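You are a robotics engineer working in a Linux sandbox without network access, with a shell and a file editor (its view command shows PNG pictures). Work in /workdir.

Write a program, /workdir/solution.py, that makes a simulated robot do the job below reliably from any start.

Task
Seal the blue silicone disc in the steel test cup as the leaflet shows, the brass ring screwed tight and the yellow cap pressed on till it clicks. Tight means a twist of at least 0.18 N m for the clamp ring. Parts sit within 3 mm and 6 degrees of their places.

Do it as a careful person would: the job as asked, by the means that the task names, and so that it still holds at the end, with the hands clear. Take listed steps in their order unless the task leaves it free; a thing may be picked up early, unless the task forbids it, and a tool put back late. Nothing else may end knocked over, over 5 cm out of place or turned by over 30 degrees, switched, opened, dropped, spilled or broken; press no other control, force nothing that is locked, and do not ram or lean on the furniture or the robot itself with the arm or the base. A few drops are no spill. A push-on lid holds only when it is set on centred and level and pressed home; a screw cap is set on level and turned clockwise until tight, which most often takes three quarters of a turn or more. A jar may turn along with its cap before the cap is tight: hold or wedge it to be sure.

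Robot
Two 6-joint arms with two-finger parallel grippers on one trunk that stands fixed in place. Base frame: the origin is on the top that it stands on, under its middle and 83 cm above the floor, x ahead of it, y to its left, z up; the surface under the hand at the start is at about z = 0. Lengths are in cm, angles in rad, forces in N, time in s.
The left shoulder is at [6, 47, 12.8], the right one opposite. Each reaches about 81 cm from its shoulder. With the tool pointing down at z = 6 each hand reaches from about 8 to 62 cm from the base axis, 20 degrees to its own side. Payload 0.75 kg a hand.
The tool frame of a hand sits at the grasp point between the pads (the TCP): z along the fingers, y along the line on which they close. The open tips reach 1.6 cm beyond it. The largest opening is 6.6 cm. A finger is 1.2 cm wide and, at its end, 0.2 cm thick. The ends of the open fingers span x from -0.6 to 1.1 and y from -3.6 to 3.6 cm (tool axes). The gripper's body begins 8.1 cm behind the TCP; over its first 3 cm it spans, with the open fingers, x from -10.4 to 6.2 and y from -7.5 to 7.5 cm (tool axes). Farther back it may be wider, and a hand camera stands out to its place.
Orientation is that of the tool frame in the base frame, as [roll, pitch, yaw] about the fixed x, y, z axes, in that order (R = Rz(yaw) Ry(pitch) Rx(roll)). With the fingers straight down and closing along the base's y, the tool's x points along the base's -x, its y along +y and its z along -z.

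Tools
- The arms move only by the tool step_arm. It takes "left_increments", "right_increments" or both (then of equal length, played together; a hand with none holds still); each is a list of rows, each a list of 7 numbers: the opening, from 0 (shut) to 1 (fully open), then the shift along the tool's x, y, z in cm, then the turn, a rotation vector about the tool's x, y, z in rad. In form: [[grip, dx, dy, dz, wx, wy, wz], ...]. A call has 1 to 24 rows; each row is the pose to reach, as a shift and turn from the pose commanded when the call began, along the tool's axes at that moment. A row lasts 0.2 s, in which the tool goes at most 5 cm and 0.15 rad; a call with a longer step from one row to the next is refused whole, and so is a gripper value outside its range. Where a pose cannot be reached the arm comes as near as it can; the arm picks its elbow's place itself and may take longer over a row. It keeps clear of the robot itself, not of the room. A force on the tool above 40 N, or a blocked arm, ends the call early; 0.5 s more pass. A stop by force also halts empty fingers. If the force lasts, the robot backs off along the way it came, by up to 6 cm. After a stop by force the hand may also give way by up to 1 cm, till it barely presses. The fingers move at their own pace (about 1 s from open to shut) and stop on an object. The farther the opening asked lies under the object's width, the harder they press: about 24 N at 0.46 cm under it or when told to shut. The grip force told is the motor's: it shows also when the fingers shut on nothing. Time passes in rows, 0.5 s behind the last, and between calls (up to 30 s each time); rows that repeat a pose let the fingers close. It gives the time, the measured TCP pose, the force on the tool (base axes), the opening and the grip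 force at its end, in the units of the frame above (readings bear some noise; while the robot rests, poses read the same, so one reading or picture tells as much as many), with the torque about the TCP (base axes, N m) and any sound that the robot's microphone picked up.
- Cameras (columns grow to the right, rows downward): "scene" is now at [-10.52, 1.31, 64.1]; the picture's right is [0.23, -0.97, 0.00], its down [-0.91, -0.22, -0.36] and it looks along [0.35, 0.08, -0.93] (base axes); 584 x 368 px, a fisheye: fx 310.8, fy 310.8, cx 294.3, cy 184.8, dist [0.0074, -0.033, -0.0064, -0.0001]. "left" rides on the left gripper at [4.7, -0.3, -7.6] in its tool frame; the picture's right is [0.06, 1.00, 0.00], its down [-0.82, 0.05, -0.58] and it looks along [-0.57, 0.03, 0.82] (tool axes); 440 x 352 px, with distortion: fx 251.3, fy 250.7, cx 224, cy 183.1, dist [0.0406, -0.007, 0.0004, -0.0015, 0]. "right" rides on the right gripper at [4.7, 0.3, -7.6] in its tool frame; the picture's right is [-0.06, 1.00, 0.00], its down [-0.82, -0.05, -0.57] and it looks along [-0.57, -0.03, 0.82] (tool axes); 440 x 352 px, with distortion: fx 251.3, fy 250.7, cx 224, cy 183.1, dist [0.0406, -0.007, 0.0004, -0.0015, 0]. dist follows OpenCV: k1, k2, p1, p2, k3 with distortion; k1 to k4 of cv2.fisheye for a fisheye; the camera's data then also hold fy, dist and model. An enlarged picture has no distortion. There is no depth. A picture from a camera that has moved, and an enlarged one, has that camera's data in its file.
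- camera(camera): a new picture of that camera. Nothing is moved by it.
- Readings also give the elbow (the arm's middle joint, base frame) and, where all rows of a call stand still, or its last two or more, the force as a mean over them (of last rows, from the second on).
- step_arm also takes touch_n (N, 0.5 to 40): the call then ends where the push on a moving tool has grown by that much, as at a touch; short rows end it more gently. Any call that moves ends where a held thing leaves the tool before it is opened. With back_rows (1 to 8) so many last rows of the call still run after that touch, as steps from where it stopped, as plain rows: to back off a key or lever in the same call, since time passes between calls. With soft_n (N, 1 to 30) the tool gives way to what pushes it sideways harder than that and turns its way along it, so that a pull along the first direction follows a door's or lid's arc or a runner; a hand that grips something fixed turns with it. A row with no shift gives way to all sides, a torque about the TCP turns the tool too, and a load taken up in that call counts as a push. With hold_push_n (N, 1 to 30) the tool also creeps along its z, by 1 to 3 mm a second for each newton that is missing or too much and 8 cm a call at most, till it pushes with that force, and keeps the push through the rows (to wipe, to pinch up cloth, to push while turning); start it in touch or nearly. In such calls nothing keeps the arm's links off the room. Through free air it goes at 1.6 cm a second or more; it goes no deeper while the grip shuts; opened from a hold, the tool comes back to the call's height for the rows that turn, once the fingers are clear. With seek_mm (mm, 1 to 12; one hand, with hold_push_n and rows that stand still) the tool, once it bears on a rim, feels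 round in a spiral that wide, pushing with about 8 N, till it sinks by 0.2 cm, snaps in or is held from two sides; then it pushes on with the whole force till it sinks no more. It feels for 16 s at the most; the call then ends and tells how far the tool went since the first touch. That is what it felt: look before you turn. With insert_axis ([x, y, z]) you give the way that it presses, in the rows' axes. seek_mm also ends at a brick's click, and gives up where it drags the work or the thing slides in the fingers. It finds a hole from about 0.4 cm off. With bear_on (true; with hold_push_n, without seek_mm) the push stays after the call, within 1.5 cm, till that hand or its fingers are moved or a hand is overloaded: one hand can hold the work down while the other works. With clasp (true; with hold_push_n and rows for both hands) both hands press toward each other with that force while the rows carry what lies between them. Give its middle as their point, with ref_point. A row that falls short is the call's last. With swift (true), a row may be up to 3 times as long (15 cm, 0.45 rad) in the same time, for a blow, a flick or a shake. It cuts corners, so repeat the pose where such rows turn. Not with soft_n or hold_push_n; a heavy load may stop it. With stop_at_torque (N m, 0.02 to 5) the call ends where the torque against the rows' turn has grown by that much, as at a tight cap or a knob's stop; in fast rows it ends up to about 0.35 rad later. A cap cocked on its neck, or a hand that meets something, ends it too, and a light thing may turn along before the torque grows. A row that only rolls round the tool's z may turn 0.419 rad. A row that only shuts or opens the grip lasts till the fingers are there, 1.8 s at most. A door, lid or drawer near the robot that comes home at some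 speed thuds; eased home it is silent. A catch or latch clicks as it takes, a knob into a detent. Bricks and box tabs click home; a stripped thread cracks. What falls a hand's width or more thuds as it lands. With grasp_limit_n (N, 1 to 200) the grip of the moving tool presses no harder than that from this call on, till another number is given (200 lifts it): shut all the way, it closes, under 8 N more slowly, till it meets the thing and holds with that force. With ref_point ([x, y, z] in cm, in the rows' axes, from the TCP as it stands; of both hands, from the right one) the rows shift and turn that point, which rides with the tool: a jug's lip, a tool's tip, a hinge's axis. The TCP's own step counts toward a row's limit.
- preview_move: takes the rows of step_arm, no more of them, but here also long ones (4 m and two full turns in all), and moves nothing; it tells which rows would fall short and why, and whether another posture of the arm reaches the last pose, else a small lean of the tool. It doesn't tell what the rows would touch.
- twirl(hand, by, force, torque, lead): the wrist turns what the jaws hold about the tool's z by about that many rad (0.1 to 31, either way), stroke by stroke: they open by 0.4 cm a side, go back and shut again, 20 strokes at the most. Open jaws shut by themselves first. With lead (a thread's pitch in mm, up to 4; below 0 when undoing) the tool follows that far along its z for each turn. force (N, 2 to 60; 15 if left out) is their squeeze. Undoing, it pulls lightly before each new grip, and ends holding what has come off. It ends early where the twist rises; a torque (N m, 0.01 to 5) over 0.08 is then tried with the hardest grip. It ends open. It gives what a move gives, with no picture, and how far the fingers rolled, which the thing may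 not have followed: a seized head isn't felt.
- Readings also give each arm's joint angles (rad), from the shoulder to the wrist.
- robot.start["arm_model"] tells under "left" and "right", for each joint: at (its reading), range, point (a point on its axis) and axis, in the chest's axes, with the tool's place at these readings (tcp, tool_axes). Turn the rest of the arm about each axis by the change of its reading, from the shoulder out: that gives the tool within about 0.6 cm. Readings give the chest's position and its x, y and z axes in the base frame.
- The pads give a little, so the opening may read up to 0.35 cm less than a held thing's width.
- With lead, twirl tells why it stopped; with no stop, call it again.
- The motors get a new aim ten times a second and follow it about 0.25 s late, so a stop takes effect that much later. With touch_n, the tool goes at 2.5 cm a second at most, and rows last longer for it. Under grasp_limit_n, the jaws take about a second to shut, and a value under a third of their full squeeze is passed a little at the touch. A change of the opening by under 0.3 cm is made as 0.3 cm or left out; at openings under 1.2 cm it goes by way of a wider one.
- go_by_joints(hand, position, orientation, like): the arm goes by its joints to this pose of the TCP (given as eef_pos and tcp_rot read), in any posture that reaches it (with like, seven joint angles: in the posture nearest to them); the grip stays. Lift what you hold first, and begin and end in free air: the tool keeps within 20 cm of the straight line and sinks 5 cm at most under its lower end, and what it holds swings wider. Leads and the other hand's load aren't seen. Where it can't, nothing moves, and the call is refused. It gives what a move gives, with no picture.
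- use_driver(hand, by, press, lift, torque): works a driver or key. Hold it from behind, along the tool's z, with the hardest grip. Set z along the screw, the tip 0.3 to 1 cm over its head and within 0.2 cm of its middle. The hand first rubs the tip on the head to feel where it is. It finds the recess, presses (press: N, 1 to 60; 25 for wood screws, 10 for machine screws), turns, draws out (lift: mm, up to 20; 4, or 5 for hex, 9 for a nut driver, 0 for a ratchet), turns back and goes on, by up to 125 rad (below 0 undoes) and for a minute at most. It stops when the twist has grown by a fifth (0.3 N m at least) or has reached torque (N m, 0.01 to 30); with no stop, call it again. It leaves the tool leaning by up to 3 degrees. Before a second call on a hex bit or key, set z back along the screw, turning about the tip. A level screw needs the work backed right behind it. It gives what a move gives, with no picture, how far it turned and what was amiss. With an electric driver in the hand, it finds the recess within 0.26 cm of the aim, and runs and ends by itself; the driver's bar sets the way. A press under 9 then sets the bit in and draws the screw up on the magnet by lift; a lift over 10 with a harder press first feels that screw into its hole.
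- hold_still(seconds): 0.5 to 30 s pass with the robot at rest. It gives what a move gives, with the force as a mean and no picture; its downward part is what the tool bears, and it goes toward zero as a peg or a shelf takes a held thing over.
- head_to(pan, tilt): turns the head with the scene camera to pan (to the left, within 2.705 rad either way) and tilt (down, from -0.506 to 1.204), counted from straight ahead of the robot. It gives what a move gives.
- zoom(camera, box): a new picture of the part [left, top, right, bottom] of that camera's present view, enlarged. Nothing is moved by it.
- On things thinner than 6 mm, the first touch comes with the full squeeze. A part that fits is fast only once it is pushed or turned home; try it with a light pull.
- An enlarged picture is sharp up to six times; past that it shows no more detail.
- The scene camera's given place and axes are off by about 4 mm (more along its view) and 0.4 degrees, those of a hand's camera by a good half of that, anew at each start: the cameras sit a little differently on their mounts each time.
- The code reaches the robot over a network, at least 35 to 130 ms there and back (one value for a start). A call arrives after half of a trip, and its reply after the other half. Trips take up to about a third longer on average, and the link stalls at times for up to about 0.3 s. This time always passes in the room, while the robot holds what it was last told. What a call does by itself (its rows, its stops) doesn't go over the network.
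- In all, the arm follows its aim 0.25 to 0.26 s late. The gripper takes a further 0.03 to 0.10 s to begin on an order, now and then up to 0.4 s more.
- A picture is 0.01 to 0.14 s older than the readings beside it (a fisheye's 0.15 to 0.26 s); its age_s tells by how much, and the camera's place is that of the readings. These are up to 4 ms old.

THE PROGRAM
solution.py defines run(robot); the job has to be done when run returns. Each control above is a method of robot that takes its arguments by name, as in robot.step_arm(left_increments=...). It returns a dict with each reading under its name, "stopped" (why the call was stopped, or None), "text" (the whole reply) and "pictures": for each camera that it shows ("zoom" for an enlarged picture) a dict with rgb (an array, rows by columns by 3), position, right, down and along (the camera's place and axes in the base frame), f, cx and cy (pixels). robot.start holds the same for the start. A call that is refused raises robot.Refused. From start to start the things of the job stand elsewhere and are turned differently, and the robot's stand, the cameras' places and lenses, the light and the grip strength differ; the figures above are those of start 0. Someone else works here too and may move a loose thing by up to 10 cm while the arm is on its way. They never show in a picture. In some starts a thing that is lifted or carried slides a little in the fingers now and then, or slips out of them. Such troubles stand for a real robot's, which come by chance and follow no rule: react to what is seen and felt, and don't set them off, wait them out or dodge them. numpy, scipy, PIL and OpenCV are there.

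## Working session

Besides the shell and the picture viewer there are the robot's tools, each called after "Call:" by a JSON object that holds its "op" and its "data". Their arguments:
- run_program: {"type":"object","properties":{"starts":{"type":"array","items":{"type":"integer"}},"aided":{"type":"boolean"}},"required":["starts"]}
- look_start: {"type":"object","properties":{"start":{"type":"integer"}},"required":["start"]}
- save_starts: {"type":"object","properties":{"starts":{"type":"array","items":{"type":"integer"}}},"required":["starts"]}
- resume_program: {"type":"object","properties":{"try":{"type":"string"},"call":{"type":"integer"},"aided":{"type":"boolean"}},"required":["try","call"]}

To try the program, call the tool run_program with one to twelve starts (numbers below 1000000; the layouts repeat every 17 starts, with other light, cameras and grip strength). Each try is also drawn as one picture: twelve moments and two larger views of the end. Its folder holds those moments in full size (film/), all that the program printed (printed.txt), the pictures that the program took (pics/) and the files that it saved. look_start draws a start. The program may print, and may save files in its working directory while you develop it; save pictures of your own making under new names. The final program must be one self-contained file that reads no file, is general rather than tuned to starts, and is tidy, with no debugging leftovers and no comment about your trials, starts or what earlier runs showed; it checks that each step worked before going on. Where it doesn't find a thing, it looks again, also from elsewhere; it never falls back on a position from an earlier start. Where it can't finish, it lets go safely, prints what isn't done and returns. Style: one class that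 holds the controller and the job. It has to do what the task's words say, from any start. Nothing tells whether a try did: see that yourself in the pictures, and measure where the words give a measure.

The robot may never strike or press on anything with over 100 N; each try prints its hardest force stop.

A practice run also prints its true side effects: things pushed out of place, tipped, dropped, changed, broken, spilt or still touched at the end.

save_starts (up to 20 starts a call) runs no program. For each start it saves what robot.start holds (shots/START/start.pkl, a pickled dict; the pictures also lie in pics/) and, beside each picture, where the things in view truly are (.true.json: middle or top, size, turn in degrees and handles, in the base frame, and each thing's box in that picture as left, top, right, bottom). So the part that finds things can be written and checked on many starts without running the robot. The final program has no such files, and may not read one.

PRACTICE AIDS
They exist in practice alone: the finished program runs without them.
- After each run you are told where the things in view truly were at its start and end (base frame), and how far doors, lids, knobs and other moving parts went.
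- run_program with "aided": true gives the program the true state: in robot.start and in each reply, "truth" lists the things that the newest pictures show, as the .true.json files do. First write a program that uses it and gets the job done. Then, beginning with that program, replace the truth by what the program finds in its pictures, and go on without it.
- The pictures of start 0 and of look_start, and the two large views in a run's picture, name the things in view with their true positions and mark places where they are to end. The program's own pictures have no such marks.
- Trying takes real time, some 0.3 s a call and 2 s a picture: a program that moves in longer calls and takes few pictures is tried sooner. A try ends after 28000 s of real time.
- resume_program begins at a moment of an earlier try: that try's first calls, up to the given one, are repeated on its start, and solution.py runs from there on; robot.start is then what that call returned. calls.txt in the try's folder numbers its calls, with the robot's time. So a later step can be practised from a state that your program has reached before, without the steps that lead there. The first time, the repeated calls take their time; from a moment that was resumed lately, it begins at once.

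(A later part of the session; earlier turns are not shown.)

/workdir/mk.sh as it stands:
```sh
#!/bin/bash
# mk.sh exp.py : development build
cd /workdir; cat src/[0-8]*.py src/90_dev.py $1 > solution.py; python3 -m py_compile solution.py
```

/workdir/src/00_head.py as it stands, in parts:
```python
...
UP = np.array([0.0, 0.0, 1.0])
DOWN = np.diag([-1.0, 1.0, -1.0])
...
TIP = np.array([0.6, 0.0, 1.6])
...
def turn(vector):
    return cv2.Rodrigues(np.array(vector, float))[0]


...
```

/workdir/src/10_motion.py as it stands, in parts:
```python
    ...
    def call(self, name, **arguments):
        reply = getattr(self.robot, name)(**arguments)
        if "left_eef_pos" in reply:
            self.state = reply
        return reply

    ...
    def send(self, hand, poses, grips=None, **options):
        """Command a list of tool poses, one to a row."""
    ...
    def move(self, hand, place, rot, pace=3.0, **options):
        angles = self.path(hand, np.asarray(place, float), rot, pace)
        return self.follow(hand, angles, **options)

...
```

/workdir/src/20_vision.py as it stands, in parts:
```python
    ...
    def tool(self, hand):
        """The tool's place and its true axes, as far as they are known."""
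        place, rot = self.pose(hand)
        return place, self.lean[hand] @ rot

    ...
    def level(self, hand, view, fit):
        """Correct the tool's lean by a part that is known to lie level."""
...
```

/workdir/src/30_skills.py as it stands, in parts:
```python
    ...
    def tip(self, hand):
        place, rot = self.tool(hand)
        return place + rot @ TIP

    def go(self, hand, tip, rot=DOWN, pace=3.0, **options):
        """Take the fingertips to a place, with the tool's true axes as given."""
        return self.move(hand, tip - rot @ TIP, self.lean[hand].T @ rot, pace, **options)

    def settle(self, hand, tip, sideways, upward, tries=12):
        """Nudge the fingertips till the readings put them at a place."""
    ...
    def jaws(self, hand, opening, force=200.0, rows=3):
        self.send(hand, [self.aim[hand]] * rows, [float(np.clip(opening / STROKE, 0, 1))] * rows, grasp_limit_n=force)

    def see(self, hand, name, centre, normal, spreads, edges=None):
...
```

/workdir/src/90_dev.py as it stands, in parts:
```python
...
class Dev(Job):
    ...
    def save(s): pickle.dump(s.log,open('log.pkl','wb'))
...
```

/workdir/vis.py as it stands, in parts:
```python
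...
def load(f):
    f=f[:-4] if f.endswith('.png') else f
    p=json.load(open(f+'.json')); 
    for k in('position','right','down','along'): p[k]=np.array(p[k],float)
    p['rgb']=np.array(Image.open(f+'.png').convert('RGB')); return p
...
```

```bash
cd /workdir; cat src/20_vision.py
```

```text
    # ---------------------------------------------------------------- vision

    def camera_mount(self, hand):
        """A hand camera in its tool's frame, with the part of its view that shows the work."""
        picture = self.robot.start["pictures"][hand]
        place, rot = self.pose(hand)
        mount = SimpleNamespace(place=rot.T @ (np.array(picture["position"]) - place), f=picture["f"],
                                axes=np.array([picture[k] for k in ("right", "down", "along")]) @ rot,
                                middle=np.array([picture["cx"], picture["cy"]]), quality=0.0)
        half = picture["f"] * np.array([0.45, 0.36])
        middle = project(mount, TIP + [0.0, 0.0, 2.0])
        mount.box = [int(round(v)) for v in (*(middle - half), *(middle + half))]
        return mount

    @staticmethod
    def prepare(picture, place, axes):
        """A picture with its camera and its field of edge directions (as doubled angles)."""
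        rgb = cv2.GaussianBlur(np.asarray(picture["rgb"], np.float32), (0, 0), 0.7)
        tone = np.sqrt(rgb + 8.0)
        soft = cv2.GaussianBlur(tone, (0, 0), 0.7)
        gx, gy = cv2.Sobel(soft, -1, 1, 0, scale=0.125), cv2.Sobel(soft, -1, 0, 1, scale=0.125)
        power = (gx * gx + gy * gy).sum(2)
        floor = 12.0 * np.median(power) + 0.002
        field = np.dstack([(gx * gx - gy * gy).sum(2), (2 * gx * gy).sum(2)]) / (power + floor)[..., None]
        return SimpleNamespace(rgb=rgb, tone=tone, field=field.astype(np.float32), noise=np.sqrt(floor),
                               free=np.ones(rgb.shape[:2], np.uint8), place=place, axes=axes, f=picture["f"],
                               middle=np.array([picture["cx"], picture["cy"]]))

    @staticmethod
    def rims(edges, view, centre, normal, count=96):
        """Points of a part's edges that face the camera, and their directions, in the part's frame."""
        angle = np.linspace(0, 2 * np.pi, count, endpoint=False)
        radial = np.stack([np.cos(angle), np.sin(angle), 0 * angle], 1)
        eye = (view.place - centre) @ tilt_to(normal)
        points, along = [], []
        for radius, height, side in edges:
            ring, seen = radius * radial + height * UP, np.ones(count, bool)
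            if abs(side) > 1:
                seen = side * (radial @ eye - radius) < 0
            for other, above, other_side in edges:
                if other_side * side > 0 and above > height:
                    cut = ring + (eye - ring) * (above - height) / (eye[2] - height)
                    seen &= side * (np.hypot(cut[:, 0], cut[:, 1]) - other) > 0.02
            points.append(ring[seen])
            along.append(np.cross(UP, radial[seen]))
        return np.vstack(points), np.vstack(along)

    @staticmethod
    def trace(view, points, along):
        """Where edge points fall in a picture, their normals there, and which of them can be seen."""
        pixels = project(view, points)
        way = unit(project(view, points + 0.01 * along) - pixels)
        inside = ((pixels > 3) & (pixels < np.array(view.free.shape[::-1]) - 4)).all(1)
        return pixels, way[:, ::-1] * [1, -1], inside & (sample(view.free, pixels) > 0)

    def match(self, view, points, along, reach):
        """The best shift of these edges across the view, within reach (cm), and its score."""
        pixels, normals, seen = self.trace(view, points, along)
        middle = points.mean(0)
        depth = (middle - view.place) @ view.axes[2]
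        span = int(reach * view.f / depth) + 1
        low = np.floor(pixels.min(0)).astype(int) - 1
        spot = np.rint(pixels - low).astype(int)
        template = np.zeros((*(spot.max(0) + 2)[::-1], 2), np.float32)
        doubled = np.stack([normals[:, 0] ** 2 - normals[:, 1] ** 2, 2 * normals[:, 0] * normals[:, 1]], 1)
        np.add.at(template, (spot[:, 1], spot[:, 0]), doubled)
        window = cv2.warpAffine(view.field * view.free[..., None], np.c_[np.eye(2), span - low],
                                tuple(int(n) + 2 * span for n in template.shape[1::-1]))
        _, score, _, best = cv2.minMaxLoc(cv2.matchTemplate(window, template, cv2.TM_CCORR))
        return score / len(points), (np.array(best) - span) * depth / view.f @ view.axes[:2]

    def find_edges(self, view, points, along, width):
        """The strongest edge within some pixels of each point: its place, normal and whether there is one."""
        pixels, normals, seen = self.trace(view, points, along)
        steps = np.arange(-width - 1, width + 1.01, 0.5)
        across = pixels[:, None] + steps[:, None] * normals[:, None]
        side = (normals[:, ::-1] * [1.5, -1.5])[:, None]
        profile = sum(sample(view.tone, across + k * side) for k in (-1, 0, 1)) / 3
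        slope = np.linalg.norm(profile[:, 2:] - profile[:, :-2], axis=2)
        peak = slope[:, 1:-1].argmax(1) + 1
        before, top, after = (slope[np.arange(len(peak)), peak + k] for k in (-1, 0, 1))
        found = seen & (top >= before) & (top >= after) & (top > 0.8 * view.noise)
        offset = steps[1:-1][peak] + 0.25 * (before - after) / (before - 2 * top + after - 1e-9)
        return pixels + offset[:, None] * normals, normals, found, seen

    def refine(self, view, edges, centre, normal, prior, widths=(3.0, 2.0, 1.5)):
        """Fit a part's edges to the picture; prior is a guess and its spreads (cm, cm upward, rad)."""
        guess = np.r_[prior[0], prior[1][:2]]
        weight = 1.0 / np.array(prior[2])[[0, 0, 1, 2, 2]]
        x = np.r_[centre, normal[:2]]

        def split(x):
            return x[:3], np.r_[x[3:], np.sqrt(max(1 - x[3:] @ x[3:], 0.1))]

        for width in widths:
            points, along = self.rims(edges, view, *split(x))
            rot = tilt_to(split(x)[1])
            spots, normals, found, seen = self.find_edges(view, x[:3] + points @ rot.T, along @ rot.T, width)

            def misses(x):
                pixels = project(view, x[:3] + points[found] @ tilt_to(split(x)[1]).T)
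                return ((pixels - spots[found]) * normals[found]).sum(1)

            for _ in range(5):
                miss = misses(x)
                slope = np.stack([misses(x + step) - miss for step in 1e-4 * np.eye(5)], 1) * 1e4
                trust = 0.5 / (1 + (4 * miss / width) ** 2)
                system = slope.T @ (trust[:, None] * slope) + np.diag(weight ** 2)
                x = x - np.linalg.solve(system, slope.T @ (trust * miss) + weight ** 2 * (x - guess))
        centre, normal = split(x)
        good = np.abs(misses(x)) < 0.7
        return SimpleNamespace(centre=centre, normal=normal, quality=good.sum() / max(seen.sum(), 40),
                               seen=seen.mean(), spread=np.sqrt(np.diag(np.linalg.inv(system))))

    def locate(self, view, edges, centre, normal, spreads):
        """Search for a part round a guess of its top's centre and its axis, then fit it."""
        reach, rise, tilt = 2.5 * np.array(spreads)
        sight = unit(centre - view.place)
        grid = np.arange(-2, 3) * max(tilt / 2.3, 0.05)
        trials = []
        for lean in (unit(normal + [a, b, 0]) for a in grid for b in grid if np.hypot(a, b) <= tilt):
            points, along = (v @ tilt_to(lean).T for v in self.rims(edges, view, centre, lean, 64))
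            for step in np.arange(-int(rise / 0.25), int(rise / 0.25) + 1) * 0.25:
                start = centre + step * sight
                score, shift = self.match(view, start + points, along, reach)
                trials.append((score, start + shift, lean))
        trials.sort(key=lambda trial: -trial[0])
        fits = [self.refine(view, edges, start, lean, (centre, normal, spreads))
                for _, start, lean in trials[:3 + len(trials) // 25]]
        return max(fits, key=lambda fit: fit.quality)

    def tool(self, hand):
        """The tool's place and its true axes, as far as they are known."""
        place, rot = self.pose(hand)
        return place, self.lean[hand] @ rot

    def look(self, hand):
        """An enlarged picture of what lies at and beyond a hand's fingertips."""
        mount = self.mount[hand]
        picture = self.call("zoom", camera=hand, box=mount.box)["pictures"]["zoom"]
        view = self.prepare(picture, None, None)
        self.anchor(hand, view)
        return view

    def anchor(self, hand, view):
        place, rot = self.tool(hand)
        view.place, view.axes = place + rot @ self.mount[hand].place, self.mount[hand].axes @ rot.T

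    def fingers(self, hand, opening):
        """The outlines of both fingers in the base frame."""
        place, rot = self.tool(hand)
        return [place + (FINGER + [0, opening / 2, 0]) * [1, side, 1] @ rot.T for side in (-1, 1)]

    def calibrate(self, hand, view):
        """Correct the camera's place on the hand by where it sees the empty fingers."""
        share = np.linspace(0.1, 0.9, 16)[:, None]
        lines = [(f[k], f[k + 1] - f[k]) for f in self.fingers(hand, STROKE * self.grip[hand]) for k in (0, 2, 3)]
        points = np.vstack([start + share * way for start, way in lines])
        along = np.vstack([unit(way) + 0 * share for _, way in lines])
        sights = np.arange(-0.75, 0.8, 0.15)[:, None] * view.axes[2]
        _, shift = max(((score, sight + shift) for sight in sights
                        for score, shift in [self.match(view, points + sight, along, 0.6)]), key=lambda t: t[0])
        for width in (3.0, 2.0):
            spots, normals, found, seen = self.find_edges(view, points + shift, along, width)
            fit = least_squares(lambda s: np.r_[((project(view, points + s) - spots) * normals).sum(1)[found], s],
                                shift, loss="cauchy", f_scale=0.5)
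            shift = fit.x
        quality = np.sum(np.abs(fit.fun[:-3]) < 0.7) / max(seen.sum(), 50)
        if quality > max(0.7, self.mount[hand].quality):
            self.mount[hand].quality = quality
            self.mount[hand].place = self.mount[hand].place - self.tool(hand)[1].T @ shift
            self.anchor(hand, view)
        return quality, shift

    def hide_fingers(self, hand, view):
        for finger in self.fingers(hand, self.state[hand + "_opening"]):
            pixels = project(view, finger)
            far = [pixels[end] + 9 * (pixels[end] - pixels[start]) for start, end in ((3, 4), (1, 0))]
            outline = np.rint(np.vstack([pixels[1:], far])).astype(np.int32)
            cv2.fillPoly(view.free, [outline], 0)
            cv2.polylines(view.free, [outline], True, 0, 9)

    @staticmethod
    def hide_part(view, name, centre, normal):
        angle = np.linspace(0, 2 * np.pi, 48)
        points = np.vstack([np.c_[r * np.cos(angle), r * np.sin(angle), z + 0 * angle] for r, z, _ in EDGES[name]]
                           + [np.c_[np.cos(angle), np.sin(angle), 0 * angle] * PARTS[name].width / 2 - PARTS[name].height * UP])
        outline = cv2.convexHull(np.rint(project(view, centre + points @ tilt_to(normal).T)).astype(np.int32))
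        cv2.fillPoly(view.free, [outline], 0)
        cv2.polylines(view.free, [outline], True, 0, 5)

    def level(self, hand, view, fit):
        """Correct the tool's lean by a part that is known to lie level."""
        change = tilt_to(fit.normal).T
        place = self.pose(hand)[0]
        self.lean[hand] = change @ self.lean[hand]
        fit.centre, fit.normal = place + change @ (fit.centre - place), UP
        self.anchor(hand, view)
```

```bash
cd /workdir; cat src/30_skills.py src/90_dev.py p1.py p3.py
```

```text
    # ---------------------------------------------------------------- skills

    def tip(self, hand):
        place, rot = self.tool(hand)
        return place + rot @ TIP

    def go(self, hand, tip, rot=DOWN, pace=3.0, **options):
        """Take the fingertips to a place, with the tool's true axes as given."""
        return self.move(hand, tip - rot @ TIP, self.lean[hand].T @ rot, pace, **options)

    def settle(self, hand, tip, sideways, upward, tries=12):
        """Nudge the fingertips till the readings put them at a place."""
        trace = []
        for _ in range(tries):
            miss = tip - self.tip(hand)
            aside = np.hypot(*miss[:2])
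            trace.append("%.0f,%.0f" % (aside * 100, miss[2] * 100))
            if aside < sideways and abs(miss[2]) < upward:
                print("  settled", *trace)
                return True
            self.nudge(hand, miss, wrist=aside < 0.3 and abs(miss[2]) < upward)
        print("  UNSETTLED", *trace)
        return False

    def jaws(self, hand, opening, force=200.0, rows=3):
        self.send(hand, [self.aim[hand]] * rows, [float(np.clip(opening / STROKE, 0, 1))] * rows, grasp_limit_n=force)

    def see(self, hand, name, centre, normal, spreads, edges=None):
        view = self.look(hand)
        if self.held[hand] is None and self.mount[hand].quality < 0.95:
            print("  calibrate", self.calibrate(hand, view))
        self.hide_fingers(hand, view)
        fit = self.locate(view, edges or EDGES[name], centre, normal, spreads)
        self.show(view, name, fit, hand)
        return view, fit

    def pick(self, hand, name, guess):
        part = PARTS[name]
        self.grip[hand] = min((part.width + 1.2) / STROKE, 1.0)
        self.go(hand, guess + 4.0 * UP)
        view, fit = self.see(hand, name, guess, UP, (0.7, 0.4, 0.015))
        self.go(hand, fit.centre + 0.8 * UP, pace=1.5)
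        view, fit = self.see(hand, name, fit.centre, UP, (0.2, 0.15, 0.015))
        self.go(hand, fit.centre - part.depth * UP, pace=0.7)
        for _ in range(4):
            self.settle(hand, fit.centre - part.depth * UP, 0.12, 0.06)
            view, fit = self.see(hand, name, fit.centre, UP, (0.15, 0.1, 0.015))
            miss = fit.centre - part.depth * UP - self.tip(hand)
            if np.hypot(*miss[:2]) < 0.15 and abs(miss[2]) < 0.08:
                break
        self.jaws(hand, 0.0, part.force, 8)
        print("  shut", self.state[hand + "_opening"], self.state[hand + "_finger_force"])
        place, rot = self.tool(hand)
        self.held[hand] = SimpleNamespace(name=name, centre=rot.T @ (fit.centre - place) * [1, 0, 1], normal=rot.T @ fit.normal)
        self.see_held(hand)
        self.go(hand, self.tip(hand) + 3.0 * UP, pace=1.0)
        self.see_held(hand)

    def see_held(self, hand, spreads=(0.1, 0.1, 0.04)):
        held = self.held[hand]
        place, rot = self.tool(hand)
        view, fit = self.see(hand, held.name, place + rot @ held.centre, rot @ held.normal, spreads)
        held.centre, held.normal = rot.T @ (fit.centre - place), rot.T @ fit.normal
        return view, fit

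    def insert(self, hand, cup):
        name = self.held[hand].name
        part = PARTS[name]
        edges = EDGES["cup"][:5]
        high = cup[2] + part.height + 1.5
        self.go(hand, np.r_[self.tip(hand)[:2], high])
        self.go(hand, np.r_[cup[:2], high])
        for gap in (max(part.height - part.depth, 0) + 0.5, 0.15, 0.15, 0.15, 0.15, 0.15):
            view, held = self.see_held(hand)
            self.hide_part(view, name, held.centre, held.normal)
            fit = self.locate(view, edges, cup, UP, (0.15, 0.06, 0.008))
            self.show(view, "cup", fit, hand)
            cup = fit.centre
            miss = np.r_[(cup - held.centre)[:2], cup[2] + gap - self.tip(hand)[2]]
            print("  miss", miss)
            if gap < 0.2 and np.hypot(*miss[:2]) < 0.06 and abs(miss[2]) < 0.12:
                break
            goal = self.tip(hand) + miss
            if abs(miss[2]) > 0.3:
                self.go(hand, goal, pace=0.7)
            self.settle(hand, goal, 0.05, 0.1)
        self.jaws(hand, part.width + 0.7, part.force, 5)
        self.held[hand] = None
        self.go(hand, cup + 3.0 * UP, pace=1.5)
        return self.see(hand, "cup", cup, UP, (0.2, 0.1, 0.01), edges)[1].centre


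import pickle
np.set_printoptions(suppress=True,precision=2,linewidth=200)
class Dev(Job):
    def __init__(s,robot):
        s.log=[]; s.n=0; s.truth={}
        super().__init__(robot); s.note(robot.start,'start',{})
    def note(s,r,name,kw):
        for t in r.get('truth',[]) or []: s.truth[t['name']]=t
        s.log.append(dict(n=s.n,name=name,kw=kw,cmd=dict(s.aim),r={k:v for k,v in r.items() if k!='pictures'},pics={c:{k:v for k,v in p.items() if k!='rgb'} for c,p in r.get('pictures',{}).items()}))
    def call(s,name,**kw):
        r=super().call(name,**kw); s.n+=1; s.note(r,name,kw)
        if r.get('stopped'): print(s.n,'STOPPED',r['stopped'])
        return r
    def save(s): pickle.dump(s.log,open('log.pkl','wb'))
    def show(s,view,name,fit,hand):
        p,R=s.tool(hand)
        print(s.n,f'{s.state["time"]:.0f}s',name,'in tool-TIP',R.T@(fit.centre-p)-TIP,'tilt',np.degrees(fit.normal[:2]),'q %.2f seen %.2f'%(fit.quality,fit.seen),'at',fit.centre)
        im=np.clip(view.rgb,0,255).astype(np.uint8); im[view.free==0]=im[view.free==0]*0.8+[0,30,0]
        P,_=s.rims(EDGES[name],view,fit.centre,fit.normal,48)
        for u,w in project(view,fit.centre+P@tilt_to(fit.normal).T): cv2.circle(im,(int(round(u)),int(round(w))),0,(255,0,0),-1)
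        cv2.imwrite(f'v{s.n:03d}_{name[:4]}.jpg',im[...,::-1],[1,90])
def run(robot):
    j=Dev(robot)
    j.call('head_to',pan=0,tilt=1.2)
    j.move('right',[22,-36,25],DOWN); j.move('left',[22,34,25],DOWN)
    T=j.call('camera',camera='scene')['truth']
    top=lambda n,k=0:[np.r_[t['centre'][:2],t['foot_top_z'][1]] for t in T if t['name']==n][k]
    h='left'; cup=top('test cup')
    j.go(h,cup+8*UP); j.go(h,cup+4*UP)
    v,f=j.see(h,'cup',cup,UP,(.8,.4,.05)); j.level(h,v,f)
    j.go(h,f.centre+3*UP)
    v,f=j.see(h,'cup',f.centre,UP,(.3,.2,.015)); j.level(h,v,f); off=f.centre-cup; cup=f.centre
    for name,g in(('capsule',top('desiccant capsule')),('gasket',top('flat gasket')),('disc',top('silicone disc')),('gasket',top('flat gasket',1))):
        j.go(h,np.r_[g[:2],8]); j.pick(h,name,g+off); cup=j.insert(h,cup)
    j.save()
def run(robot):
    j=Dev(robot)
    j.call('head_to',pan=0,tilt=1.2)
    j.move('right',[22,-36,25],DOWN); j.move('left',[22,34,25],DOWN)
    T=j.call('camera',camera='scene')['truth']
    top=lambda n,k=0:[np.r_[t['centre'][:2],t['foot_top_z'][1]] for t in T if t['name']==n][k]
    h='left'; cup=top('desiccant capsule')
    st=lambda:'%.2f/%.1f'%(j.state['left_opening'],j.state['left_finger_force'])
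    out=[]
    for w in np.arange(4.05,4.26,.02):
        j.jaws(h,4.9,200,1); j.jaws(h,w,200,1); out.append('%.2f:'%w+st())
    print('FREE',*out)
    j.go(h,cup+4*UP)
    v,f=j.see(h,'capsule',cup,UP,(.8,.4,.05)); j.level(h,v,f); off=f.centre-cup
    name='gasket'; g=top('flat gasket',0)+off; depth=.5
    j.grip[h]=.8; j.go(h,g+2*UP); v,f=j.see(h,name,g,UP,(.5,.3,.015))
    j.go(h,f.centre-depth*UP,pace=.7); v,f=j.see(h,name,f.centre,UP,(.2,.1,.015)); j.settle(h,f.centre-depth*UP,.06,.1)
    def more(n=2):
        o=[st()]
        for _ in range(n): j.send(h,[j.aim[h]]); o.append(st())
        return o
    for w0 in np.arange(4.5,4.75,.025):
        j.jaws(h,5.2,200,1); j.jaws(h,w0,200,1); s=st(); j.jaws(h,0,1,4); print('FROM %.3f'%w0,s,*more())
    for w in np.arange(4.08,4.23,.015):
        j.jaws(h,4.8,200,1); j.jaws(h,w,1,4); print('TO %.3f'%w,*more())
    for w in np.arange(4.12,4.23,.015):
        j.jaws(h,4.8,200,1); j.jaws(h,w,200,2); s=st(); j.jaws(h,0,1,4); print('TO+SHUT %.3f'%w,s,*more())
    j.jaws(h,5.2,200,1); j.go(h,g+4*UP)
    j.save()
```

```bash
cd /workdir; cat runs/025_start*/printed.txt | cut -c1-200 | grep -E "FREE|FROM|TO" | head -70; python3 - <<'E'
import pickle,glob
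L=pickle.load(open(glob.glob('runs/025_start*/log.pkl')[0],'rb'))
for e in L:
    if e['name']=='zoom':
        t=[t for t in e['r'].get('truth',[]) if 'gasket' in t['name']]
        if t: print(t); break
E
```

```text
FREE 4.05:4.10/0.1 4.07:4.10/0.0 4.09:4.10/0.0 4.11:4.10/0.1 4.13:4.10/0.0 4.15:4.19/0.1 4.17:4.19/0.0 4.19:4.19/0.0 4.21:4.19/0.1 4.23:4.19/0.2 4.25:4.29/0.1
FROM 4.500 4.51/0.0 4.19/2.2 4.19/2.3 4.19/2.0
FROM 4.525 4.58/0.1 4.16/3.2 4.16/3.4 4.16/3.7
FROM 4.550 4.58/0.0 4.19/0.4 4.19/0.9 4.19/1.0
FROM 4.575 4.58/0.1 4.16/2.7 4.16/3.2 4.16/3.4
FROM 4.600 4.58/0.0 4.19/0.7 4.19/1.1 4.19/1.0
FROM 4.625 4.58/0.1 4.16/3.4 4.16/3.8 4.16/3.3
FROM 4.650 4.67/0.0 4.16/3.7 4.16/3.7 4.16/3.3
FROM 4.675 4.67/0.0 4.16/3.5 4.16/3.3 4.16/3.2
FROM 4.700 4.67/0.1 4.16/3.2 4.16/3.5 4.16/3.3
FROM 4.725 4.77/0.1 4.16/3.5 4.16/2.7 4.16/3.3
TO 4.080 4.16/3.3 4.16/3.7 4.16/2.9
TO 4.095 4.16/3.3 4.16/3.2 4.16/3.1
TO 4.110 4.16/2.7 4.16/3.2 4.16/3.2
TO 4.125 4.16/3.3 4.16/3.3 4.16/3.2
TO 4.140 4.16/3.2 4.16/3.4 4.16/3.4
TO 4.155 4.16/3.6 4.16/3.0 4.16/3.3
TO 4.170 4.16/2.8 4.16/3.1 4.16/2.7
TO 4.185 4.16/3.5 4.16/3.2 4.16/3.3
TO 4.200 4.19/0.5 4.19/0.2 4.19/0.6
TO 4.215 4.16/2.8 4.16/2.7 4.16/3.1
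TO 4.230 4.16/3.3 4.16/2.7 4.16/2.7
132 STOPPED stopped in row 2 (left hand): the held thing left the tool; the commanded pose is now the measured one
TO+SHUT 4.120 4.06/30.7 4.16/3.6 4.16/3.3 4.16/3.2
TO+SHUT 4.135 4.19/0.3 4.19/0.2 4.19/0.7 4.19/0.8
TO+SHUT 4.150 4.19/0.5 4.16/2.7 4.16/2.9 4.16/3.5
TO+SHUT 4.165 4.16/0.1 4.16/2.4 4.16/3.0 4.16/1.9
TO+SHUT 4.180 4.16/0.8 4.16/1.2 4.16/1.1 4.16/1.1
TO+SHUT 4.195 4.19/0.8 4.16/3.2 4.16/2.8 4.16/3.0
TO+SHUT 4.210 4.26/0.2 4.16/3.7 4.16/3.6 4.16/3.2
TO+SHUT 4.225 4.26/0.0 4.16/3.9 4.16/3.6 4.16/3.6
[{'name': 'flat gasket', 'centre': [23.4, 19.7, 1.7], 'size': [4.2, 4.2, 0.2], 'yaw': -89.0, 'tilt': 0, 'foot_top_z': [1.6, 1.8]}, {'name': 'flat gasket', 'centre': [30.9, 11.7, 1.7], 'size': [4.2, 4.2, 0.2], 'yaw': -89.0, 'tilt': 0, 'foot_top_z': [1.6, 1.8]}]
```

```bash
cd /workdir; cat > p5.py <<'E'
def run(robot):
    j=Dev(robot); j.show=lambda *a:None
    j.call('head_to',pan=0,tilt=1.2)
    j.move('right',[22,-36,25],DOWN); j.move('left',[22,34,25],DOWN)
    T=j.call('camera',camera='scene')['truth']
    top=lambda n,k=0:[np.r_[t['centre'][:2],t['foot_top_z'][1]] for t in T if t['name']==n][k]
    h='left'; cup=top('desiccant capsule')
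    st=lambda:'%.2f/%.1f'%(j.state['left_opening'],j.state['left_finger_force'])
    j.go(h,cup+4*UP)
    v,f=j.see(h,'capsule',cup,UP,(.8,.4,.05)); j.level(h,v,f); off=f.centre-cup
    name='gasket'; g=top('flat gasket',0)+off; depth=.62
    j.grip[h]=.8; j.go(h,g+2*UP); v,f=j.see(h,name,g,UP,(.5,.3,.015)); g=f.centre
    def force(n=3):
        o=[j.state['left_finger_force']]
        for _ in range(n): j.send(h,[j.aim[h]]); o.append(j.state['left_finger_force'])
        return '%.2f/%.1f'%(j.state['left_opening'],np.mean(o[1:]))
    def rel(f):
        p,R=j.tool(h); return R.T@(f.centre-p)-TIP
    def gyaw():
        ts=[t for e in j.log[::-1] for t in e['r'].get('truth',[]) or [] if t['name']=='flat gasket' and np.hypot(*(t['centre']-top('flat gasket',0))[:2])<2]
        return ts[0]['yaw']
    import io,contextlib
    rng=np.random.default_rng(int(robot.start['left_eef_pos'][0]*100))
    for k in range(30):
        mode='SPQ'[k%3]; want=[0,11.25][k//3%2]
        with contextlib.redirect_stdout(io.StringIO()):
            y0=gyaw(); yaw=(y0+want+11.25)%22.5-11.25
            rot=turn(UP*np.radians(yaw))@DOWN
            j.go(h,g-depth*UP,rot,pace=.7); v,f=j.see(h,name,g,UP,(.2,.1,.015)); g=f.centre
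            if f.quality<.6: break
            j.settle(h,g-depth*UP,.07,.08)
            if mode=='S': j.jaws(h,4.58,200,1); j.jaws(h,0,1,4)
            if mode=='P': j.jaws(h,4.8,200,1); j.jaws(h,4.18,200,2)
            if mode=='Q': j.jaws(h,4.8,200,1); j.jaws(h,4.10,1,4)
            a=force(); v,f0=j.see(h,name,g,UP,(.2,.1,.015)); r0=rel(f0); z0=j.tip(h)[2]; y1=gyaw()
            j.go(h,j.tip(h)+.35*UP,rot,pace=.5); b=st(); dz=j.tip(h)[2]-z0
            v,f1=j.see(h,name,f0.centre+dz/2*UP,UP,(.2,.15,.03)); r1=rel(f1)
            j.call('hold_still',seconds=6); c=force(2)
            v,f2=j.see(h,name,f1.centre,UP,(.2,.15,.03)); r2=rel(f2); y2=gyaw()
            j.go(h,j.tip(h)-dz*UP,rot,pace=.5); j.jaws(h,5.2,200,2)
        print(k,mode,'rel %4.1f'%want,'dyaw %d %d'%(y1-y0,y2-y0),a,b,c,'d0 %.2f lift %.2f slip %.2f %.2f'%(-r0[2],dz,r1[2]-r0[2],r2[2]-r0[2]),'q %.2f %.2f'%(f1.quality,f2.quality),'tilt',np.degrees(f2.normal[:2]).round(0),'STOP'*any(e['r'].get('stopped') for e in j.log[-14:]))
    j.jaws(h,5.2,200,1); j.go(h,g+4*UP)
    j.save()
E
./mk.sh p5.py
```

```text
(no output)
```

Call:
{"op": "run_program", "data": {"starts": [12,13], "aided": true}}

```text
start 12: the program ran to its end; ended at 376 s after 275 calls; force stops 0; side effects: none; picture: runs/026_start12/film.png
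truly, at the start (base frame, cm): test cup middle [26.6, -2.7, 2.2], turned -9.0 degrees; desiccant capsule middle [30.9, 19.7, 1.8], turned -89.0 degrees; flat gasket middle [23.4, 19.7, 1.7], turned -89.0 degrees; silicone disc middle [23.4, 11.7, 1.7], turned -89.0 degrees; flat gasket middle [30.9, 11.7, 1.7], turned -89.0 degrees; slip ring middle [18.1, -16.6, 2.0], turned -106.0 degrees; clamp ring middle [27.9, -27.3, 1.8], turned -119.0 degrees; dust cap middle [18.7, -3.8, 0.6], turned -39.0 degrees; parts board middle [26.4, 15.7, 0.9], turned -89.0 degrees; parts board middle [19.9, -21.3, 0.9], turned -106.0 degrees; table sign middle [54.0, 28.0, 5.5], turned -174.0 degrees; sealed pad case middle [32.2, -42.5, 1.6], turned -86.0 degrees; sealed button tin middle [23.5, -42.5, 1.7], turned -97.0 degrees; parts board middle [27.0, -42.5, 0.4], turned -90.0 degrees; leaflet middle [70.4, -1.5, 13.3], turned -92.0 degrees
truly, at the end (base frame, cm): test cup middle [26.6, -2.7, 2.2], turned -9.0 degrees; desiccant capsule middle [30.6, 20.3, 1.8], turned -90.0 degrees; flat gasket middle [23.3, 20.2, 1.7], turned -96.0 degrees; silicone disc middle [23.1, 12.4, 1.7], turned -90.0 degrees; flat gasket middle [30.6, 12.3, 1.7], turned -90.0 degrees; slip ring middle [18.1, -16.6, 2.0], turned -106.0 degrees; clamp ring middle [27.9, -27.3, 1.8], turned -119.0 degrees; dust cap middle [18.7, -3.8, 0.6], turned -39.0 degrees; parts board middle [26.1, 16.4, 0.9], turned -90.0 degrees; sealed button tin middle [23.5, -42.5, 1.7], turned -97.0 degrees; parts board middle [27.0, -42.5, 0.4], turned -90.0 degrees; sealed pad case middle [32.2, -42.5, 1.6], turned -86.0 degrees; parts board middle [19.9, -21.3, 0.9], turned -106.0 degrees; table sign middle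 [54.0, 28.0, 5.5], turned -174.0 degrees; rubber strip middle [35.0, 60.0, 1.9], turned 180.0 degrees; parts board middle [35.0, 60.5, 0.8], turned 180.0 degrees
  calibrate (np.float64(1.0), array([-0.05,  0.05,  0.63]))
0 S rel  0.0 dyaw -1 -2 4.16/3.6 4.13/3.3 4.16/3.2 d0 0.56 lift 0.45 slip 0.36 0.36 q 0.81 0.79 tilt [-0.  3.] 
1 P rel  0.0 dyaw -1 -1 4.19/0.6 4.19/0.6 4.19/0.6 d0 0.62 lift 0.36 slip 0.00 -0.00 q 0.79 0.83 tilt [0. 1.] 
2 Q rel  0.0 dyaw 0 -1 4.16/3.0 4.10/0.6 4.16/2.5 d0 0.58 lift 0.47 slip 0.49 0.45 q 0.92 0.85 tilt [0. 2.] STOP
3 S rel 11.2 dyaw 0 -2 4.13/3.5 4.13/3.5 4.13/3.5 d0 0.63 lift 0.41 slip 0.30 0.30 q 0.82 0.79 tilt [1. 3.] 
4 P rel 11.2 dyaw 1 1 4.16/0.2 4.16/0.2 4.16/0.3 d0 0.63 lift 0.32 slip 0.01 -0.00 q 0.89 0.81 tilt [0. 1.] 
5 Q rel 11.2 dyaw 0 0 4.13/2.7 4.06/0.4 4.06/0.5 d0 0.66 lift 0.43 slip 0.22 0.23 q 0.86 0.76 tilt [-1.  2.] STOP
6 S rel  0.0 dyaw 0 -2 4.19/1.5 4.13/3.5 4.16/3.5 d0 0.63 lift 0.41 slip 0.34 0.35 q 0.84 0.81 tilt [1. 2.] 
7 P rel  0.0 dyaw 1 1 4.19/0.9 4.19/1.2 4.19/1.3 d0 0.58 lift 0.32 slip 0.33 0.34 q 0.88 0.84 tilt [1. 1.] 
8 Q rel  0.0 dyaw 0 -1 4.16/2.6 4.13/1.8 4.16/2.9 d0 0.64 lift 0.30 slip 0.26 0.25 q 0.88 0.88 tilt [-1.  2.] STOP
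9 S rel 11.2 dyaw 1 3 4.13/3.7 4.06/3.4 4.10/3.6 d0 0.57 lift 0.34 slip 0.21 0.23 q 0.86 0.87 tilt [-1.  3.] 
10 P rel 11.2 dyaw 0 0 4.22/0.1 4.22/0.0 4.22/0.1 d0 0.55 lift 0.32 slip 0.32 0.36 q 0.80 0.86 tilt [0. 1.] 
11 Q rel 11.2 dyaw 1 2 4.13/0.5 4.13/0.1 4.13/0.6 d0 0.61 lift 0.42 slip 0.02 -0.01 q 0.77 0.79 tilt [1. 2.] 
12 S rel  0.0 dyaw 0 0 4.19/1.6 4.16/4.0 4.16/3.3 d0 0.62 lift 0.36 slip 0.37 0.38 q 0.81 0.84 tilt [0. 1.] 
13 P rel  0.0 dyaw 0 0 4.19/0.6 4.19/0.7 4.19/0.8 d0 0.62 lift 0.39 slip -0.01 -0.01 q 0.86 0.82 tilt [0. 1.]

start 13: the program ran to its end; ended at 321 s after 239 calls; force stops 0; side effects: none; picture: runs/026_start13/film.png
truly, at the start (base frame, cm): test cup middle [20.8, 0.0, 2.2], turned 59.0 degrees; desiccant capsule middle [31.0, 20.4, 1.8], turned -94.0 degrees; flat gasket middle [23.5, 21.0, 1.7], turned -94.0 degrees; silicone disc middle [23.0, 13.0, 1.7], turned -94.0 degrees; flat gasket middle [30.4, 12.4, 1.7], turned -94.0 degrees; slip ring middle [23.5, -14.0, 2.0], turned -95.0 degrees; clamp ring middle [28.9, -32.0, 1.2], turned -61.0 degrees; dust cap middle [9.1, -29.7, 0.6], turned -138.0 degrees; parts board middle [26.1, -18.3, 0.9], turned -95.0 degrees; parts board middle [26.2, 16.7, 0.9], turned -94.0 degrees; table sign middle [54.0, 28.0, 5.5], turned -174.0 degrees; sealed pad case middle [32.2, -42.5, 1.6], turned -86.0 degrees; sealed button tin middle [23.5, -42.5, 1.7], turned -97.0 degrees; parts board middle [27.0, -42.5, 0.4], turned -90.0 degrees; leaflet middle [70.4, -8.0, 13.3], turned -103.0 degrees
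truly, at the end (base frame, cm): test cup middle [20.8, 0.0, 2.2], turned 59.0 degrees; desiccant capsule middle [31.1, 20.3, 1.8], turned -94.0 degrees; flat gasket middle [23.7, 20.5, 1.7], turned -115.0 degrees; silicone disc middle [23.0, 12.9, 1.7], turned -94.0 degrees; flat gasket middle [30.5, 12.3, 1.7], turned -94.0 degrees; slip ring middle [23.5, -14.0, 2.0], turned -95.0 degrees; clamp ring middle [28.9, -32.0, 1.2], turned -61.0 degrees; dust cap middle [9.1, -29.7, 0.6], turned -138.0 degrees; parts board middle [26.3, 16.6, 0.9], turned -94.0 degrees; sealed button tin middle [23.5, -42.5, 1.7], turned -97.0 degrees; parts board middle [27.0, -42.5, 0.4], turned -90.0 degrees; sealed pad case middle [32.2, -42.5, 1.6], turned -86.0 degrees; parts board middle [26.1, -18.3, 0.9], turned -95.0 degrees; table sign middle [54.0, 28.0, 5.5], turned -174.0 degrees; rubber strip middle [35.0, 60.0, 1.9], turned 180.0 degrees; parts board middle [35.0, 60.5, 0.8], turned 180.0 degrees
  calibrate (np.float64(1.0), array([ 0.2 ,  0.  , -0.17]))
0 S rel  0.0 dyaw 0 -1 4.17/3.3 4.10/1.1 4.17/3.7 d0 0.60 lift 0.35 slip 0.41 0.33 q 0.83 0.72 tilt [1. 0.] 
1 P rel  0.0 dyaw 0 0 4.19/0.6 4.19/1.0 4.19/0.7 d0 0.63 lift 0.52 slip 0.03 0.01 q 0.85 0.88 tilt [0. 1.] 
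2 Q rel  0.0 dyaw -1 -2 4.19/3.0 4.11/1.1 4.11/0.6 d0 0.57 lift 0.48 slip 0.24 0.23 q 0.86 0.86 tilt [-1.  2.] STOP
3 S rel 11.2 dyaw 1 0 4.13/3.4 4.10/4.1 4.11/3.5 d0 0.53 lift 0.52 slip 0.46 0.47 q 0.85 0.75 tilt [1. 0.] 
4 P rel 11.2 dyaw 2 -1 4.21/0.0 4.22/0.7 4.21/0.1 d0 0.60 lift 0.17 slip 0.05 0.21 q 0.73 0.93 tilt [1. 0.] 
5 Q rel 11.2 dyaw -1 -1 4.12/0.2 4.12/0.5 4.12/0.8 d0 0.53 lift 0.41 slip 0.02 -0.00 q 0.79 0.76 tilt [0. 0.] 
6 S rel  0.0 dyaw 1 0 4.17/3.7 4.13/3.5 4.17/3.5 d0 0.58 lift 0.34 slip 0.37 0.39 q 0.79 0.79 tilt [ 0. -0.] 
7 P rel  0.0 dyaw 0 0 4.19/0.7 4.19/0.4 4.19/0.2 d0 0.55 lift 0.33 slip 0.01 -0.01 q 0.79 0.79 tilt [1. 0.] 
8 Q rel  0.0 dyaw 0 0 4.17/3.1 4.12/1.1 4.17/2.2 d0 0.61 lift 0.47 slip 0.29 0.42 q 0.89 0.80 tilt [ 1. -2.] 
9 S rel 11.2 dyaw 0 -1 4.12/3.4 4.00/15.1 4.11/3.8 d0 0.62 lift 0.25 slip 0.23 0.22 q 0.83 0.83 tilt [-0. -2.] 
10 P rel 11.2 dyaw -1 -1 4.21/0.2 4.21/0.1 4.21/0.4 d0 0.66 lift 0.31 slip 0.30 0.31 q 0.87 0.87 tilt [-0. -0.] 
11 Q rel 11.2 dyaw 0 0 4.13/1.0 4.13/1.1 4.13/1.1 d0 0.52 lift 0.48 slip 0.01 0.00 q 0.76 0.75 tilt [-0.  0.] STOP
```

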